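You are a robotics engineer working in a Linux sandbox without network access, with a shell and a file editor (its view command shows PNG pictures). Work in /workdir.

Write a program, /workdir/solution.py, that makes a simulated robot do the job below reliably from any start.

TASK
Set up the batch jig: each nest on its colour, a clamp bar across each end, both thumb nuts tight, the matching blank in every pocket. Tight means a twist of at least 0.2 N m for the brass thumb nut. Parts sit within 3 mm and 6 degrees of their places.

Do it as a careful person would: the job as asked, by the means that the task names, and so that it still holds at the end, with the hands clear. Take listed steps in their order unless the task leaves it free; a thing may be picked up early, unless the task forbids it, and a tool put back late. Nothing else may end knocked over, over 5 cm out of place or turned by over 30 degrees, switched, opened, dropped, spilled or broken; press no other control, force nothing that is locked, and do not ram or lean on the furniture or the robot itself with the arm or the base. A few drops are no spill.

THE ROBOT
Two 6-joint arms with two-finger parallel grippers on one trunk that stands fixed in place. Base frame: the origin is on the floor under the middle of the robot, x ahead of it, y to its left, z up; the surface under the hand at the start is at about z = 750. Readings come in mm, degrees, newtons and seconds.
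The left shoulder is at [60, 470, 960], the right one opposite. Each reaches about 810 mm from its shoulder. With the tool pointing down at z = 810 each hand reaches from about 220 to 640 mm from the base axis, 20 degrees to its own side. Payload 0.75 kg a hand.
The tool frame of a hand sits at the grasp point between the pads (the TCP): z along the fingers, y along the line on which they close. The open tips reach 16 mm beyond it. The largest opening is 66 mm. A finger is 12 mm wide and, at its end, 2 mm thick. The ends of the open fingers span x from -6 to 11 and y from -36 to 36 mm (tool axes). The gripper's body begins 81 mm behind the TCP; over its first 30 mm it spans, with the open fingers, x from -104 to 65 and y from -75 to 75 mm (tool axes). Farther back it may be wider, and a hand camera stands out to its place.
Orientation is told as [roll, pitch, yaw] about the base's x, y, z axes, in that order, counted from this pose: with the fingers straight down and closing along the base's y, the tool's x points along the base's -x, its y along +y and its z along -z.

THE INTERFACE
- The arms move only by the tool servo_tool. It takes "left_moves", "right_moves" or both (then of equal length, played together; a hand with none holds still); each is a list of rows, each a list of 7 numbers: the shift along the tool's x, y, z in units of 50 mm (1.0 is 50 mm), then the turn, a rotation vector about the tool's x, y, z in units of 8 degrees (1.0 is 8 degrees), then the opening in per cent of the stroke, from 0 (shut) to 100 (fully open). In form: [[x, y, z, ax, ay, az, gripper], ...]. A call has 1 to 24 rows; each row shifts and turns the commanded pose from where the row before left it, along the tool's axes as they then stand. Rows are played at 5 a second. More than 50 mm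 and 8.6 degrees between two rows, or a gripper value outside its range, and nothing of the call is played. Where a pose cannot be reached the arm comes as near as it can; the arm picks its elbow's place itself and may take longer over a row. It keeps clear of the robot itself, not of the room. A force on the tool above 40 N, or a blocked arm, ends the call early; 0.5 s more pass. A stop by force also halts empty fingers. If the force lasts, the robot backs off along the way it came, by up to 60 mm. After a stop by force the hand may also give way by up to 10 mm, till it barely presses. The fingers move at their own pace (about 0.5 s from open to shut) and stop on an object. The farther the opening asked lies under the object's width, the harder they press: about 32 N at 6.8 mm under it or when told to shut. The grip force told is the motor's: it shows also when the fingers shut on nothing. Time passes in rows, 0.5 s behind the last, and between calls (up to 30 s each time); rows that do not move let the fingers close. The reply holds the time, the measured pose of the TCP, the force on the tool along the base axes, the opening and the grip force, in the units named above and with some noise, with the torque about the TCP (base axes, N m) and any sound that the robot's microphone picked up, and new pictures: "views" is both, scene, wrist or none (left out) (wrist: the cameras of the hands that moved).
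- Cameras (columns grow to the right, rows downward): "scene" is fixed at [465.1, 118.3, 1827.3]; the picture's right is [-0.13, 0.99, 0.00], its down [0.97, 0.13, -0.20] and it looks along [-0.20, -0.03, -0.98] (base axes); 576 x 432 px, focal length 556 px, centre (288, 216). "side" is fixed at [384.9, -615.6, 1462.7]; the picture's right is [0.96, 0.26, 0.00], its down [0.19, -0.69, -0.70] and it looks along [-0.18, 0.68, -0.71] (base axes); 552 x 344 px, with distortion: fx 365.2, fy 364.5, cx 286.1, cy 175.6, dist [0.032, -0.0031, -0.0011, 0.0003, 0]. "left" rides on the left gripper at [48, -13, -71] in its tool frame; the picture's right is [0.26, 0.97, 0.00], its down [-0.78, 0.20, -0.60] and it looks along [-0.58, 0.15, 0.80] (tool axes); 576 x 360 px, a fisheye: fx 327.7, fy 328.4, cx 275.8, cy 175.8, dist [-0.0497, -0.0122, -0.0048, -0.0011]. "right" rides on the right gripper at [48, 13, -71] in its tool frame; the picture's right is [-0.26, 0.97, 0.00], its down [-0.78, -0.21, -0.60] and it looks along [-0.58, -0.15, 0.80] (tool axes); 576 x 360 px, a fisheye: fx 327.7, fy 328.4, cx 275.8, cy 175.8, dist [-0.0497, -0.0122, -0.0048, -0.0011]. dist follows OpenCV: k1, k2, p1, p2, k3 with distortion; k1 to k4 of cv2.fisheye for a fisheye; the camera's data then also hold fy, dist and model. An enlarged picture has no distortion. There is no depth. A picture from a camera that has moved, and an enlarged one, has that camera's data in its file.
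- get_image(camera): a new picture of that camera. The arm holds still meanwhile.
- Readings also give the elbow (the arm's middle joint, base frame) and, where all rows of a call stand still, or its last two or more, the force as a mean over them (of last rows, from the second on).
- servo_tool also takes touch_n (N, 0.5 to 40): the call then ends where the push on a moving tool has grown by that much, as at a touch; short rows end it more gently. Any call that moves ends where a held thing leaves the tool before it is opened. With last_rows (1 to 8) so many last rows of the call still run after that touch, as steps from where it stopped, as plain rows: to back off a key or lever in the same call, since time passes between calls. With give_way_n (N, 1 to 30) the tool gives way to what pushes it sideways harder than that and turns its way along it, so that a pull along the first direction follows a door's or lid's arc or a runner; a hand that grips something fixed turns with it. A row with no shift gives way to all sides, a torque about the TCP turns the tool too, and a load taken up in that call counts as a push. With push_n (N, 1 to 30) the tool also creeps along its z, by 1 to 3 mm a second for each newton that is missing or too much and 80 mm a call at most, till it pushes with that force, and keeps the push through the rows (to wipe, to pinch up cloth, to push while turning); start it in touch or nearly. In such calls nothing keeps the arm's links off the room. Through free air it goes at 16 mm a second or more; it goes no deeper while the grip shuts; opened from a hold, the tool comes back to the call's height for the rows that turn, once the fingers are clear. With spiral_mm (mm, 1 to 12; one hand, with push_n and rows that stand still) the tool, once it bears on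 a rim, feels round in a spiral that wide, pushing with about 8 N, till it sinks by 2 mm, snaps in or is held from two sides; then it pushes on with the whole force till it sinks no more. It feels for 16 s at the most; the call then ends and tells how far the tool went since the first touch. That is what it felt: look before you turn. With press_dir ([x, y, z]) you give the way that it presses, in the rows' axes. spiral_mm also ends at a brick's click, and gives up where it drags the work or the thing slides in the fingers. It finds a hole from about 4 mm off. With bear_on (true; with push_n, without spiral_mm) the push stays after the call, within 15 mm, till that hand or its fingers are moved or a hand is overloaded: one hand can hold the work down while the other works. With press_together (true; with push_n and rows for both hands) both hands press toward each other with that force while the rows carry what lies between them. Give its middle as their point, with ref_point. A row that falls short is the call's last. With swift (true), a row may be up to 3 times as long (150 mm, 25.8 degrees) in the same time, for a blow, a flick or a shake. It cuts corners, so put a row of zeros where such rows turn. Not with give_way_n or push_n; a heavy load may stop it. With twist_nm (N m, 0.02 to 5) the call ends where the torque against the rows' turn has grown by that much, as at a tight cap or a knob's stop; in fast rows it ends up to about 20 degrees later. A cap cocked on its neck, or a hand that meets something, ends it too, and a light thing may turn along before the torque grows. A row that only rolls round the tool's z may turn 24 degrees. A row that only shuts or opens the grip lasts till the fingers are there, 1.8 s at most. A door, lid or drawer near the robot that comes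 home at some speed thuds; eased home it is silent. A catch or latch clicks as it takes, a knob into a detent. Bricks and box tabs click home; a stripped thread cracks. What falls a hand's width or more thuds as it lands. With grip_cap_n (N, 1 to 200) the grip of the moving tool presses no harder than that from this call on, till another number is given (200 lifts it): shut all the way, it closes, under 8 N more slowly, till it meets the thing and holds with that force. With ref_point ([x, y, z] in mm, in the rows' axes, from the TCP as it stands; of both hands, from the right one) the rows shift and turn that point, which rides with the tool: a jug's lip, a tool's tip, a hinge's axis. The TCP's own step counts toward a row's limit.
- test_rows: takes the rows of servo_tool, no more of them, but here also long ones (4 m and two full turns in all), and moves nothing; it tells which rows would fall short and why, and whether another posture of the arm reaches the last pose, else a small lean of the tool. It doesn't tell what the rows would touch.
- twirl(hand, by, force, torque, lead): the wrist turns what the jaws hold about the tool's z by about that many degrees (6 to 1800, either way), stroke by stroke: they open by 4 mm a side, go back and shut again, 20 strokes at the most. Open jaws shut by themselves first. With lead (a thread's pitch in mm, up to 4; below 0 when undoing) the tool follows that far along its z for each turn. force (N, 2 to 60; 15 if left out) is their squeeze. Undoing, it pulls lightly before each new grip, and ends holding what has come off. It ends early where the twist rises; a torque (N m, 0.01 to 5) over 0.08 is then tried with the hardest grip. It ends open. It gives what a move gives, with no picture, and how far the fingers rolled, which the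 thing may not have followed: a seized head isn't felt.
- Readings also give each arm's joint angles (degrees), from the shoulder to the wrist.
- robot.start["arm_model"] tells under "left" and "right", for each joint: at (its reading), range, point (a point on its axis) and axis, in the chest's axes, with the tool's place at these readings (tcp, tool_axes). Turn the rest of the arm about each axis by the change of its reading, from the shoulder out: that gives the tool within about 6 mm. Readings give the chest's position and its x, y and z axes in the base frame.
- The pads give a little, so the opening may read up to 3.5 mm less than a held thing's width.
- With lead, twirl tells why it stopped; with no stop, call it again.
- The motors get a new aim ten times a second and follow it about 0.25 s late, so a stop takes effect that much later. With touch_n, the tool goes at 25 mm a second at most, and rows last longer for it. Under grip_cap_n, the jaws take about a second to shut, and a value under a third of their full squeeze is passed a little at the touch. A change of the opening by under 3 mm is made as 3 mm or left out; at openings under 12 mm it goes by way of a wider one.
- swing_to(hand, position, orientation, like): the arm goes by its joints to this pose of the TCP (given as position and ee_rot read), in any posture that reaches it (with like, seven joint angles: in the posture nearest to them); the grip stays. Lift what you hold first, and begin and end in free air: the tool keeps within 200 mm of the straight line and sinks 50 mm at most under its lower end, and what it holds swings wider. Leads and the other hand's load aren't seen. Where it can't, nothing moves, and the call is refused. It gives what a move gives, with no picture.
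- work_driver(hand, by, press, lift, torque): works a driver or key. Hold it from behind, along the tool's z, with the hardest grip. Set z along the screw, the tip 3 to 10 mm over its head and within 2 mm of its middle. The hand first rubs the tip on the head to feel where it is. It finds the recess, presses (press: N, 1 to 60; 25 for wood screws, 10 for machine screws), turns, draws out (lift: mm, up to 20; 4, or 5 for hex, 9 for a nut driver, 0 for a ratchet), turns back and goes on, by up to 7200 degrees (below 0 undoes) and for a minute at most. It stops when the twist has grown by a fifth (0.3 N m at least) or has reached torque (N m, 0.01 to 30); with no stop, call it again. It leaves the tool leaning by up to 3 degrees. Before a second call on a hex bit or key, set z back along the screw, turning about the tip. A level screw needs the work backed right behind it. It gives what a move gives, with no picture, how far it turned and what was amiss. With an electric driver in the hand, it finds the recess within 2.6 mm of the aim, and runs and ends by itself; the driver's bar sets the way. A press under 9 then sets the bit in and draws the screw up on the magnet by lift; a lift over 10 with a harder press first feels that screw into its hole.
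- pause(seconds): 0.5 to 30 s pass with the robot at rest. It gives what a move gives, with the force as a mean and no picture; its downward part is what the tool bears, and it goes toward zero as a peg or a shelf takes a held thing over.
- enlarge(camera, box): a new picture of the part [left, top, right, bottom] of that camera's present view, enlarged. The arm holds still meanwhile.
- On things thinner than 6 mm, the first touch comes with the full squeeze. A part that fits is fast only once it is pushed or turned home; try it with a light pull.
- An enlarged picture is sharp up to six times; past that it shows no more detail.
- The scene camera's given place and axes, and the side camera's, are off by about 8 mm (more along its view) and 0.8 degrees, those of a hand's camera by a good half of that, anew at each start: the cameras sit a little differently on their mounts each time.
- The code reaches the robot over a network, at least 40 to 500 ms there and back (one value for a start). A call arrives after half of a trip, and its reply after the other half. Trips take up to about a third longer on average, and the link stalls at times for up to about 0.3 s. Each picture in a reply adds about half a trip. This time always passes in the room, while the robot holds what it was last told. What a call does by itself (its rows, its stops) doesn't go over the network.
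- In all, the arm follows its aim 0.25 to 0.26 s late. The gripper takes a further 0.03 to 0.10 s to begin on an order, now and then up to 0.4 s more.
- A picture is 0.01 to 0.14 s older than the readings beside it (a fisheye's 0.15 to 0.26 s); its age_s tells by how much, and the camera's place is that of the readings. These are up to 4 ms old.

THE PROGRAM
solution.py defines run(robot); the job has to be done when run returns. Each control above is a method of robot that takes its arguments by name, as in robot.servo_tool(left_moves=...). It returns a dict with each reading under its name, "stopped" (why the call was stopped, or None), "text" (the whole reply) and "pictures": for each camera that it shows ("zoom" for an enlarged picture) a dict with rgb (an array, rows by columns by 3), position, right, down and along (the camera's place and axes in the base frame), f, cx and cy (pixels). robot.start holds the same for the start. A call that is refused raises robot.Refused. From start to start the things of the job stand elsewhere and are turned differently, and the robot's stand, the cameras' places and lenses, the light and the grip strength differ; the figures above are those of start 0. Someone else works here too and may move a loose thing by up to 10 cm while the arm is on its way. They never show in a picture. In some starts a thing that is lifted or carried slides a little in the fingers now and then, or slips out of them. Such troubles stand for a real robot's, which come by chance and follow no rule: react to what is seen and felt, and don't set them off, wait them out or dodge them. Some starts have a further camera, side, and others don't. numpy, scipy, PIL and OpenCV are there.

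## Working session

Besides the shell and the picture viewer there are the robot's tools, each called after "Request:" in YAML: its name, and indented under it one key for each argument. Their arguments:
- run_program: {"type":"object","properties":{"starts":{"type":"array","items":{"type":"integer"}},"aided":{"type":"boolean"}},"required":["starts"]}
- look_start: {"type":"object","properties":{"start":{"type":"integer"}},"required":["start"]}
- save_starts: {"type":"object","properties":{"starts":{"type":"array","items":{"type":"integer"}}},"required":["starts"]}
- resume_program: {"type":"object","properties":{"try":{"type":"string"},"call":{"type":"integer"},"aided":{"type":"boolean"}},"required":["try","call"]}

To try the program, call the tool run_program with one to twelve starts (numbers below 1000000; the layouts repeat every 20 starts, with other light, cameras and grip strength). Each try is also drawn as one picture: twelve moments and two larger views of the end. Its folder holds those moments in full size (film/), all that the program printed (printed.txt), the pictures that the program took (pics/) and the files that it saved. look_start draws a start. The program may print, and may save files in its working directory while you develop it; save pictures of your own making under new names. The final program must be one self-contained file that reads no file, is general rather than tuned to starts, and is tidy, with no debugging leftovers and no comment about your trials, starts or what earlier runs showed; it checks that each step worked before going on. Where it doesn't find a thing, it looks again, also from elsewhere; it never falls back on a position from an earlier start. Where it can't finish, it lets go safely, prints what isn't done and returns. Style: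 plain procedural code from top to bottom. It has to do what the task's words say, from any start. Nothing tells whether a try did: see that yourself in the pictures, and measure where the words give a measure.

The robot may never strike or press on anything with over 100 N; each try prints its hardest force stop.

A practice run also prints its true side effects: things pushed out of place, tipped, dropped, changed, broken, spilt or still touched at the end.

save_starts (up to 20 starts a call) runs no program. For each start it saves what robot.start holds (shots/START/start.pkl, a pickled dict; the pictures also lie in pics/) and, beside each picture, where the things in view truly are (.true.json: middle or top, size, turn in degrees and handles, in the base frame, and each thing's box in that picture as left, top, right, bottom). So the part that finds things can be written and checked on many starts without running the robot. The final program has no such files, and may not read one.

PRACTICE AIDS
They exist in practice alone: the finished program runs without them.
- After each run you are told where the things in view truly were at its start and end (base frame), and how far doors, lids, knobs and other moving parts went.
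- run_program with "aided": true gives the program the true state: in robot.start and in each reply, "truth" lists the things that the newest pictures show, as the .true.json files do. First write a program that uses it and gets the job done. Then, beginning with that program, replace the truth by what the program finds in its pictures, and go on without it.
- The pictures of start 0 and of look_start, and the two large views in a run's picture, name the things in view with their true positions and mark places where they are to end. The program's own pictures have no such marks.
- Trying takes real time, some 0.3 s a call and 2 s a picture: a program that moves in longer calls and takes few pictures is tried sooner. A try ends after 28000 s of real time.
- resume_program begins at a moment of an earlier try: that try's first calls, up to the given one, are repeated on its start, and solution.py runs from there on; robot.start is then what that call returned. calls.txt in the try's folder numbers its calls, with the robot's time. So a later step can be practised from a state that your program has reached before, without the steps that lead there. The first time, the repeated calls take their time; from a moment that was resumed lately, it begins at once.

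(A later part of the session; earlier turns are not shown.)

```bash
cd /workdir; cat tools/dv.py tools/wrap.py dev_solution.py dev/e22.py tools/ed.py; ls tools dev; cat tools/an89.py
```

```text
import sys,glob,pickle,json,time; sys.path.insert(0,'/workdir'); sys.path.insert(0,'/workdir/tools')
exec(open('/workdir/tools/build.py').read())
import jig as J
from jig import *
from PIL import Image
np.set_printoptions(precision=2,suppress=True,linewidth=200)
NAMES={'jig plate':'jig','red nest':'red nest','green nest':'green nest','blue nest':'blue nest','clamp bar':'bar','brass thumb nut':'nut','brass seal':'seal','copper hexagon':'hexagon','aluminium cube':'cube'}
def true_things(L):
    return [(NAMES[t['name']],shift(*t['centre'][:2],t['foot_top_z'][0])@turn('z',t['yaw'])) for t in L if t['name'] in NAMES]
def stitched(o):
    d=o['scene']['pictures']['scene']; big=dict(d); H,W=d['rgb'].shape[:2]
    rgb=cv2.resize(d['rgb'],None,fx=3,fy=3,interpolation=cv2.INTER_CUBIC)
    for t in o['tiles']:
        k=3*d['f']/t['f']
        A=np.array([[k,0,3*d['cx']-.5-k*(t['cx']-.5)],[0,k,3*d['cy']-.5-k*(t['cy']-.5)]])
        cv2.warpAffine(t['rgb'],A,(3*W,3*H),rgb,borderMode=cv2.BORDER_TRANSPARENT)
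    big.update(rgb=rgb,f=3*d['f'],cx=3*d['cx'],cy=3*d['cy']); big.pop('fy',None)
    return make_view(big)
def load_survey(s):
    o=pickle.load(open(glob.glob(f'/workdir/runs/02[01]_start{s}/survey.pkl')[0],'rb'))
    return o,stitched(o),true_things(o['scene']['truth'])
def draw(view,items,scale=2,screens=(),box=None):
    im=cv2.resize(np.clip(view.rgb,0,255).astype(np.uint8),None,fx=scale,fy=scale,interpolation=cv2.INTER_CUBIC)
    for model,col in items:
        P,*_=visible_edges(view,model,list(screens))
        for u in (project(view,P)+.5)*scale-.5: cv2.circle(im,(int(u[0]*16),int(u[1]*16)),12,col,-1,cv2.LINE_AA,4)
    if box is not None: im=im[int(box[1]*scale):int(box[3]*scale),int(box[0]*scale):int(box[2]*scale)]
    return im
def sheet(ims,cols,out='/workdir/view/a.png'):
    h=max(i.shape[0] for i in ims); w=max(i.shape[1] for i in ims); M=np.zeros((h*((len(ims)+cols-1)//cols),w*cols,3),np.uint8)
    for k,i in enumerate(ims): M[h*(k//cols):h*(k//cols)+i.shape[0],w*(k%cols):w*(k%cols)+i.shape[1]]=i
    Image.fromarray(M).save(out)
def label(im,t):
    im=np.ascontiguousarray(im); cv2.putText(im,t,(3,12),0,.42,(0,0,0),3); cv2.putText(im,t,(3,12),0,.42,(255,255,0),1); return im
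def rundir(run):
    import os
    return f'/workdir/runs/{run}' if os.path.isdir(f'/workdir/runs/{run}') else glob.glob(f'/workdir/runs/{run}*')[0]
def load_view(run,n):
    d=pickle.load(open(rundir(run)+'/views/%04d.pkl'%n,'rb'))
    pic=dict(d['pic']); pic['rgb']=cv2.imdecode(pic['rgb'],1); w=pickle.loads(d['world'])
    if 'scene' in pic: v=Record(**dict(pic['scene'],rgb=pic['rgb'].astype(np.float32),clear=np.pad(np.ones(np.array(pic['rgb'].shape[:2])-6,np.uint8),3)))
    else: v=make_view(pic,d['pose'])
    arm=next((a for a in w.arms if a.name==d['arm']),None)
    return v,w,arm,d['truth']
def views_of(run): return sorted(int(f[-8:-4]) for f in glob.glob(rundir(run)+'/views/*.pkl'))
def boxof(v,model,m=25):
    u=project(v,outline_points(model)); lo=np.maximum(u.min(0)-m,0); hi=np.minimum(u.max(0)+m,v.rgb.shape[1::-1]); return [*lo,*hi]
"""Development wrapper: runs jig.py with logging."""
import sys, os, pickle, time, traceback, types, copy, json
import numpy as np, cv2
np.set_printoptions(precision=2, suppress=True, linewidth=200)
SRC = open('/workdir/jig.py').read()
J = types.ModuleType('jig'); sys.modules['jig'] = J
exec(compile(SRC, 'jig.py', 'exec'), J.__dict__)
NAMES={'jig plate':'jig','red nest':'red nest','green nest':'green nest','blue nest':'blue nest','clamp bar':'bar','brass thumb nut':'nut','brass seal':'seal','copper hexagon':'hexagon','aluminium cube':'cube'}
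S = types.SimpleNamespace(n=0, last=None, world=None, truth=[], depth=0, calls=[], quiet=0, fits=[], all_fits=[])
OUT = open('log.txt', 'w')
def log(*a, show=False):
    t = '%4d %6.1f %s%s' % (S.n, S.last.get('clock', 0), '  ' * S.depth, ' '.join(str(x) for x in a))
    OUT.write(t + '\n'); OUT.flush()
    if show: print(t)
class Proxy:
    def __init__(s, robot): s._r = robot; s.start = robot.start; s.Refused = robot.Refused
    def __getattr__(s, name):
        f = getattr(s._r, name)
        def call(**k):
            t0 = time.time()
            try: r = f(**k)
            except s.Refused as e:
                log('REFUSED', name, {a: np.round(b, 1).tolist() if isinstance(b, list) else b for a, b in k.items()}, str(e)[:200]); raise
            S.n += 1; S.last = dict(S.last, **r); r['real'] = time.time() - t0
            if r.get('pictures') and 'truth' in r: S.truth = r['truth']
            S.calls.append((S.n, name, k, {a: b for a, b in r.items() if a != 'pictures'}))
            if r.get('stopped'): log('STOPPED', name, r['stopped'][:160])
            for line in r.get('text', '').split('\n'):
                if 'sound' in line.lower() or 'heard' in line.lower(): log('SOUND', line[:200])
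            return r
        return call
def snapshot(world):
    robots = world.robot; world.robot = None
    for a in world.arms: a.robot = None
    data = pickle.dumps(world)
    world.robot = robots
    for a in world.arms: a.robot = robots
    return data
def true_near(name, pose):
    c = [t for t in S.truth if NAMES.get(t['name']) == name]
    if not c: return ''
    t = min(c, key=lambda t: np.hypot(*(np.array(t['centre'][:2]) - pose[:2, 3])))
    return 'true %s z%s yaw %s tilt %s' % (t['centre'][:2], t['foot_top_z'][0], t['yaw'], t['tilt'])
def P(pose): return '%s h%.1f t%.1f' % (pose[:3, 3].round(1), J.heading(pose), J.tilt(pose))
def hook(name, before=None, after=None):
    if not hasattr(J, name): return
    f = getattr(J, name)
    def g(*a, **k):
        n0, t0 = S.n, time.process_time()
        if before:
            m = before(*a, **k)
            if m: log(name, m)
        S.depth += 1
        try: r = f(*a, **k)
        except J.Trouble as e:
            if not getattr(e, 'told', 0): e.told = 1; log('TROUBLE in', name, ':', e)
            raise
        finally: S.depth -= 1
        if after:
            m = after(r, *a, **k)
            if m: log(name, '->', m, '(%d calls %.1fs)' % (S.n - n0, time.process_time() - t0) if S.n - n0 > 8 or time.process_time() - t0 > 1.5 else '')
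        return r
    setattr(J, name, g)
os.makedirs('views', exist_ok=True); os.makedirs('ck', exist_ok=True)
def save_view(r, arm=None, *a, **k):
    if S.world is None: return
    if isinstance(arm, Proxy): arm = None
    pic = S.last['pictures']; pic = dict(pic[list(pic)[0]] if len(pic) == 1 or not hasattr(arm, 'name') else pic[arm.name])
    if not hasattr(arm, 'name'): pic = dict(rgb=np.clip(r.rgb, 0, 255).astype(np.uint8), scene=dict(vars(r), rgb=None, clear=None))
    pic['rgb'] = cv2.imencode('.png', pic['rgb'])[1]
    pickle.dump(dict(pic=pic, arm=getattr(arm, 'name', None), world=snapshot(S.world), truth=S.truth, pose=r.pose), open('views/%04d.pkl' % S.n, 'wb'))
def checkpoint(world, *a, **k):
    S.world = world
    open('ck/%04d.pkl' % S.n, 'wb').write(snapshot(world))
    return ' '
def lean_of(st): return '%s%s q %s' % (st.key, ' cant' if abs(st.take - st.grip).max() > .01 else '', st.joints.round())
def install():
    hook('hand_view', after=save_view); hook('scene_view', after=save_view)
    hook('survey', checkpoint, lambda r, w: 'jig %s %s\n' % (P(w.jig.pose), true_near('jig', w.jig.pose)) + '\n'.join('      %s %s' % (p.name, P(p.pose)) for p in w.parts if not p.seat))
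    hook('calibrate', after=lambda r, w, a: '%s off %s base %s mount %s' % (a.name, a.offsets, a.base, J.to_six(np.linalg.inv(a.drawn_mount) @ a.mount)))
    hook('adjust_arm', after=lambda r, *a: str(r))
    hook('look_closer', after=lambda r, w, s, *a: '%s %s' % (s, ['%s %.2f %s' % (f.name, f.score, f.pose[:2, 3].round()) for f in r if f.score > .5]))
    hook('plan', checkpoint, lambda r, *a: '%s %s cost %.2f | %s' % (r.part.name, 'SEAT %s' % r.seat.pose[:2, 3] if r.seat else 'STAGE %s' % P(r.move.end.pose), r.cost, lean_of(r.move.end)))
    hook('pick', lambda w, p, st: '%s %s %s' % (p.name, P(st.pose), lean_of(st)), lambda r, w, p, st: '%s gap %.1f' % (r, st.arm.gap))
    hook('locate', after=lambda r, w, a, p, *x: '%s %s %s' % (r, P(p.pose), true_near(p.name, p.pose)))
    hook('approach', after=lambda r, a, pose, *x, **k: 'miss %s' % J.to_six(np.linalg.inv(pose) @ J.tool_pose(a)))
    def lo(a, pose): S.xy = J.tool_pose(a)[:2, 3]
    hook('lower', lo, lambda r, a, pose: 'short %.2f drift %s F %s' % (r, J.tool_pose(a)[:2, 3] - S.xy, S.last[a.name + '_wrist_force']))
    def mh(w, a, v, *x): S.hold = a.hold; S.taken = a.taken; S.fits = []
    hook('measure_hold', mh, lambda r, w, a, v, *x: 'change %s share %s gap %.1f %s' % (J.to_six(np.linalg.inv(S.hold) @ a.hold), ('%.2f' % S.fits[0] if S.fits else 'HIDDEN') + (' SLID %.2f' % max(S.fits) if S.taken is not a.taken else ''), a.gap, true_near(a.held.name, J.tool_pose(a) @ a.hold)))
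    J.print = lambda *a: log('PRINT', *a)
    f0 = J.fit
    def fit(*a, **k):
        S.fit = f0(*a, **k); S.fits.append(S.fit.share); S.all_fits = S.all_fits[-3:] + [S.fit]; return S.fit
    J.fit = fit
    hook('find_jig', after=lambda r, w, v, reach, *x: 'reach %s share %.2f n %d moved %s' % (reach, r.share, r.count, J.to_six(np.linalg.inv(w.jig.pose) @ r.pose)) if all(a.calibrated for a in w.arms) else '')
    hook('sideways', after=lambda r, a, tool: '%.2f %s' % (r, J.to_six(np.linalg.inv(tool @ a.hold) @ J.tool_pose(a) @ a.hold)))
    hook('seat_sighting', after=lambda r, v, seat, pose, *x: '%s score %.2f share %.2f lie %s %s %s' % (seat.name, r.score, r.share, J.to_six(r.lie), 'IN' if r.seat else 'OUT', true_near(seat.name, pose)))
    hook('insert', lambda *a: ' ', lambda r, *a: 'done'); hook('put_down', lambda *a: ' ', lambda r, *a: 'done')
    hook('tighten', checkpoint, lambda r, *a: 'done'); hook('inspect', checkpoint); hook('set_aside', lambda *a: ' ')
    hook('free_rolls', after=lambda r, w, st, n: '%s %s' % (r, lean_of(st)))
    def st(a): return 'q5 %.0f M %.2f at %s gap %.1f F %s' % (a.joints[5], -a.moment @ J.tool_pose(a)[:3, 2], J.tool_pose(a)[:3, 3].round(1), a.gap, S.last[a.name + '_wrist_force'])
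    hook('take_nut', after=lambda r, a, goal, roll: st(a) + ' off %s' % (J.tool_pose(a) - J.tool_pose(a, goal))[:3, 3])
    hook('play_rows', after=lambda r, a, rows, **k: st(a) + ' ' + str(k) + ' ' + S.last['text'][:0] if k else '')
    hook('feel_for_pocket', after=lambda r, a, tool: 'moved %s' % (r - tool)[:3, 3])
    hook('twist_home', after=lambda r, a: S.last['text'][:160].replace('\n', ' '))
    hook('push_in', after=lambda r, a, seat, tool: '%s z %.1f' % (r < 5, J.tool_pose(a)[2, 3] - tool[2, 3]))
    def sn(r, w, a, seat, tool):
        pl = np.linalg.inv(w.jig.pose @ seat.pose)
        return '%s %s %s' % (r, ' | '.join('%.2f %s t%.1f' % (f.share, (pl @ f.pose)[:3, 3], J.tilt(pl @ f.pose)) for f in S.all_fits[-2:]), true_near('nut', w.jig.pose @ seat.pose))
    hook('start_nut', after=sn); hook('press_seal', checkpoint, lambda r, *a: 'done')
    hook('hover_over', after=lambda r, *a: lean_of(r))
    hook('glide', after=lambda r, a, way: '%d rows, off %s gap %.1f' % (len(way), (a.joints - way[-1]).round(1), a.gap))
    def tv(w, a, q, *x): S.glided = S.n; S.q0 = a.joints; S.ng = sum(c[1] == 'servo_tool' for c in S.calls)
    hook('travel', tv, lambda r, w, a, q, *x: 'NO GLIDE %s %s -> %s' % (a.held.name, S.q0.round(), q.round()) if a.held and S.ng == sum(c[1] == 'servo_tool' for c in S.calls) else '')
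    hook('wrench', after=lambda r, a: '%.2f' % r)
    hook('swing', after=lambda r, a, q: st(a) if sys._getframe(2).f_code.co_name in ('wrench', 'start_nut') else '')
def run(robot):
    open('jig_copy.txt', 'w').write(SRC)
    S.last = robot.start; S.truth = robot.start.get('truth', []); install(); t0 = time.time(); p = Proxy(robot)
    try:
        if robot.start['clock'] > 1:
            path = open('/workdir/resume.txt').read().strip(); S.n = int(os.path.basename(path)[:4])
            w = pickle.load(open(path, 'rb')); w.robot = p; S.world = w
            for a in w.arms: a.robot = p
            keep = J.tidy_up, J.survey
            def once(world): J.tidy_up, J.survey = keep
            if w.jig: J.tidy_up, J.survey = (lambda *a: None), once
            J.finish(w)
        else: J.run(p)
    except Exception:
        log(traceback.format_exc()[-1500:]); print('CRASH', traceback.format_exc()[-150:])
    finally:
        w = S.world
        log('END done %s/16 real %.0fs cpu %.0fs' % (sum(s.done for s in w.seats) if w else 0, time.time() - t0, time.process_time()), show=True)
        pickle.dump(S.calls, open('calls.pkl', 'wb'))
import sys
sys.path.insert(0, '/workdir/tools')
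from wrap import run
import sys; sys.path.insert(0,'/workdir/tools')
import wrap; from wrap import J, log, S, true_near
import numpy as np
from jig import *
state=dict(rng=None,drops={})
insert0=J.insert
def insert(world,stance,seat):
    state['rng']=rng=state['rng'] or np.random.default_rng(int(abs(world.jig.pose[1,3])))
    key=(seat.name,seat.pose[0,3],seat.pose[1,3]); n=state['drops'][key]=state['drops'].get(key,0)+1
    if n>2: return insert0(world,stance,seat)
    arm=stance.arm; q1=raised(arm,stance.joints,HOVER+seat.entry-release_height(world,seat)-6); a=tool_pose(arm); e=tool_pose(arm,q1)
    for _ in range(50):
        t=rng.uniform(.55,1); d=(heading(e@inv(a))+180)%360-180
        pose=frame((turn('z',-(1-t)*d+rng.normal(0,5))@e)[:3,:3],np.r_[(1-t)*a[:2,3]+t*e[:2,3]+rng.normal(0,[14,10]),e[2,3]+4])
        Q=[q for q in postures(arm,pose) if abs(q-q1).max()<70]
        if Q: break
    J.travel(world,arm,Q[0] if Q else q1); J.set_gap(arm,60); J.command(arm,world.robot.pause,seconds=1.0)
    log('DROPPED',arm.held.name,wrap.P(inv(world.jig.pose)@tool_pose(arm)@arm.hold))
    raise J.Trouble('DROP')
J.insert=insert
seats0=J.make_seats
plan0=J.plan
def plan(world,seats):
    if seats[0].stage>2:
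        for s in world.seats: s.done=True
        raise J.Trouble('ENOUGH')
    return plan0(world,seats)
J.plan=plan; J.inspect=lambda w:None
src=wrap.SRC[wrap.SRC.index('def finish('):wrap.SRC.index('def run(')].replace('< 30','< 60').replace("setbacks.append(sum(seat.done for seat in world.seats))","if str(reason)=='DROP': setbacks.clear()\n            setbacks.append(sum(seat.done for seat in world.seats))")
exec(src,J.__dict__)
run=wrap.run
def sub(f,a,b,n=1):
    f='/workdir/src/'+f if '/' not in f else f
    s=open(f).read(); assert s.count(a)>=1,(f,a)
    if n==1: assert s.count(a)==1,(f,a,s.count(a))
    open(f,'w').write(s.replace(a,b))
def between(f,a,b,new):
    """replace from the line starting with a up to (not including) b"""
    f='/workdir/src/'+f if '/' not in f else f
    s=open(f).read(); i=s.index(a); j=s.index(b,i+1) if b else len(s)
    open(f,'w').write(s[:i]+new+s[j:])
dev:
__pycache__
cal7.py
e1.py
e10.py
e11.py
e12.py
e13.py
e14.py
e15.py
e16.py
e17.py
e18.py
e19.py
e2.py
e20.py
e21.py
e22.py
e3.py
e4.py
e5.py
e6.py
e7.py
e8.py
e9.py
jig_031.py
jig_033.py
jig_035.py
jig_037.py
kin.py
src_026
src_031
src_032
src_034
src_035
src_037
src_before_031
vis0.py

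tools:
__pycache__
an1.py
an10.py
an11.py
an12.py
an13.py
an14.py
an15.py
an16.py
an17.py
an18.py
an19.py
an2.py
an20.py
an21.py
an22.py
an23.py
an24.py
an25.py
an26.py
an27.py
an28.py
an29.py
an3.py
an30.py
an31.py
an32.py
an33.py
an34.py
an35.py
an36.py
an37.py
an38.py
an39.py
an4.py
an40.py
an41.py
an42.py
an43.py
an44.py
an45.py
an46.py
an47.py
an48.py
an49.py
an5.py
an50.py
an51.py
an52.py
an53.py
an54.py
an55.py
an56.py
an57.py
an58.py
an59.py
an6.py
an60.py
an61.py
an62.py
an63.py
an64.py
an65.py
an66.py
an67.py
an68.py
an69.py
an7.py
an70.py
an71.py
an72.py
an73.py
an74.py
an75.py
an76.py
an77.py
an78.py
an79.py
an8.py
an80.py
an81.py
an82.py
an83.py
an84.py
an85.py
an86.py
an87.py
an88.py
an89.py
an9.py
build.py
calls.py
common.py
dv.py
ed.py
endstate.py
fixpk.py
layouts.py
meas.py
mont.py
plot.py
seg.sh
sheet.py
times.py
wrap.py
from dv import *
ims=[]
for run,n,name in (('039_start2',75,'green nest'),('039_start12',448,'green nest'),('039_start12',474,'green nest'),('039_start13',342,'red nest'),('039_start13',371,'red nest'),('039_start13',187,'green nest')):
    v,w,arm,truth=load_view(run,n); v=past_hand(arm,v); p=next(p for p in w.parts if p.name==name)
    R=[judge(v,name,p.pose@shift(x),(3,3,2,2,2,3),assembly(w) if n in(474,371,187) else ()) for x in (-94,-47,0,47,94)]
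    print(run,n,[('%.2f %.2f %d'%(r.score,r.share,r.count)) for r in R])
    ims.append(label(draw(v,[(bodies(name,R[2].pose),(255,255,0))],1),'%s %d'%(run,n)))
sheet(ims,2)
```

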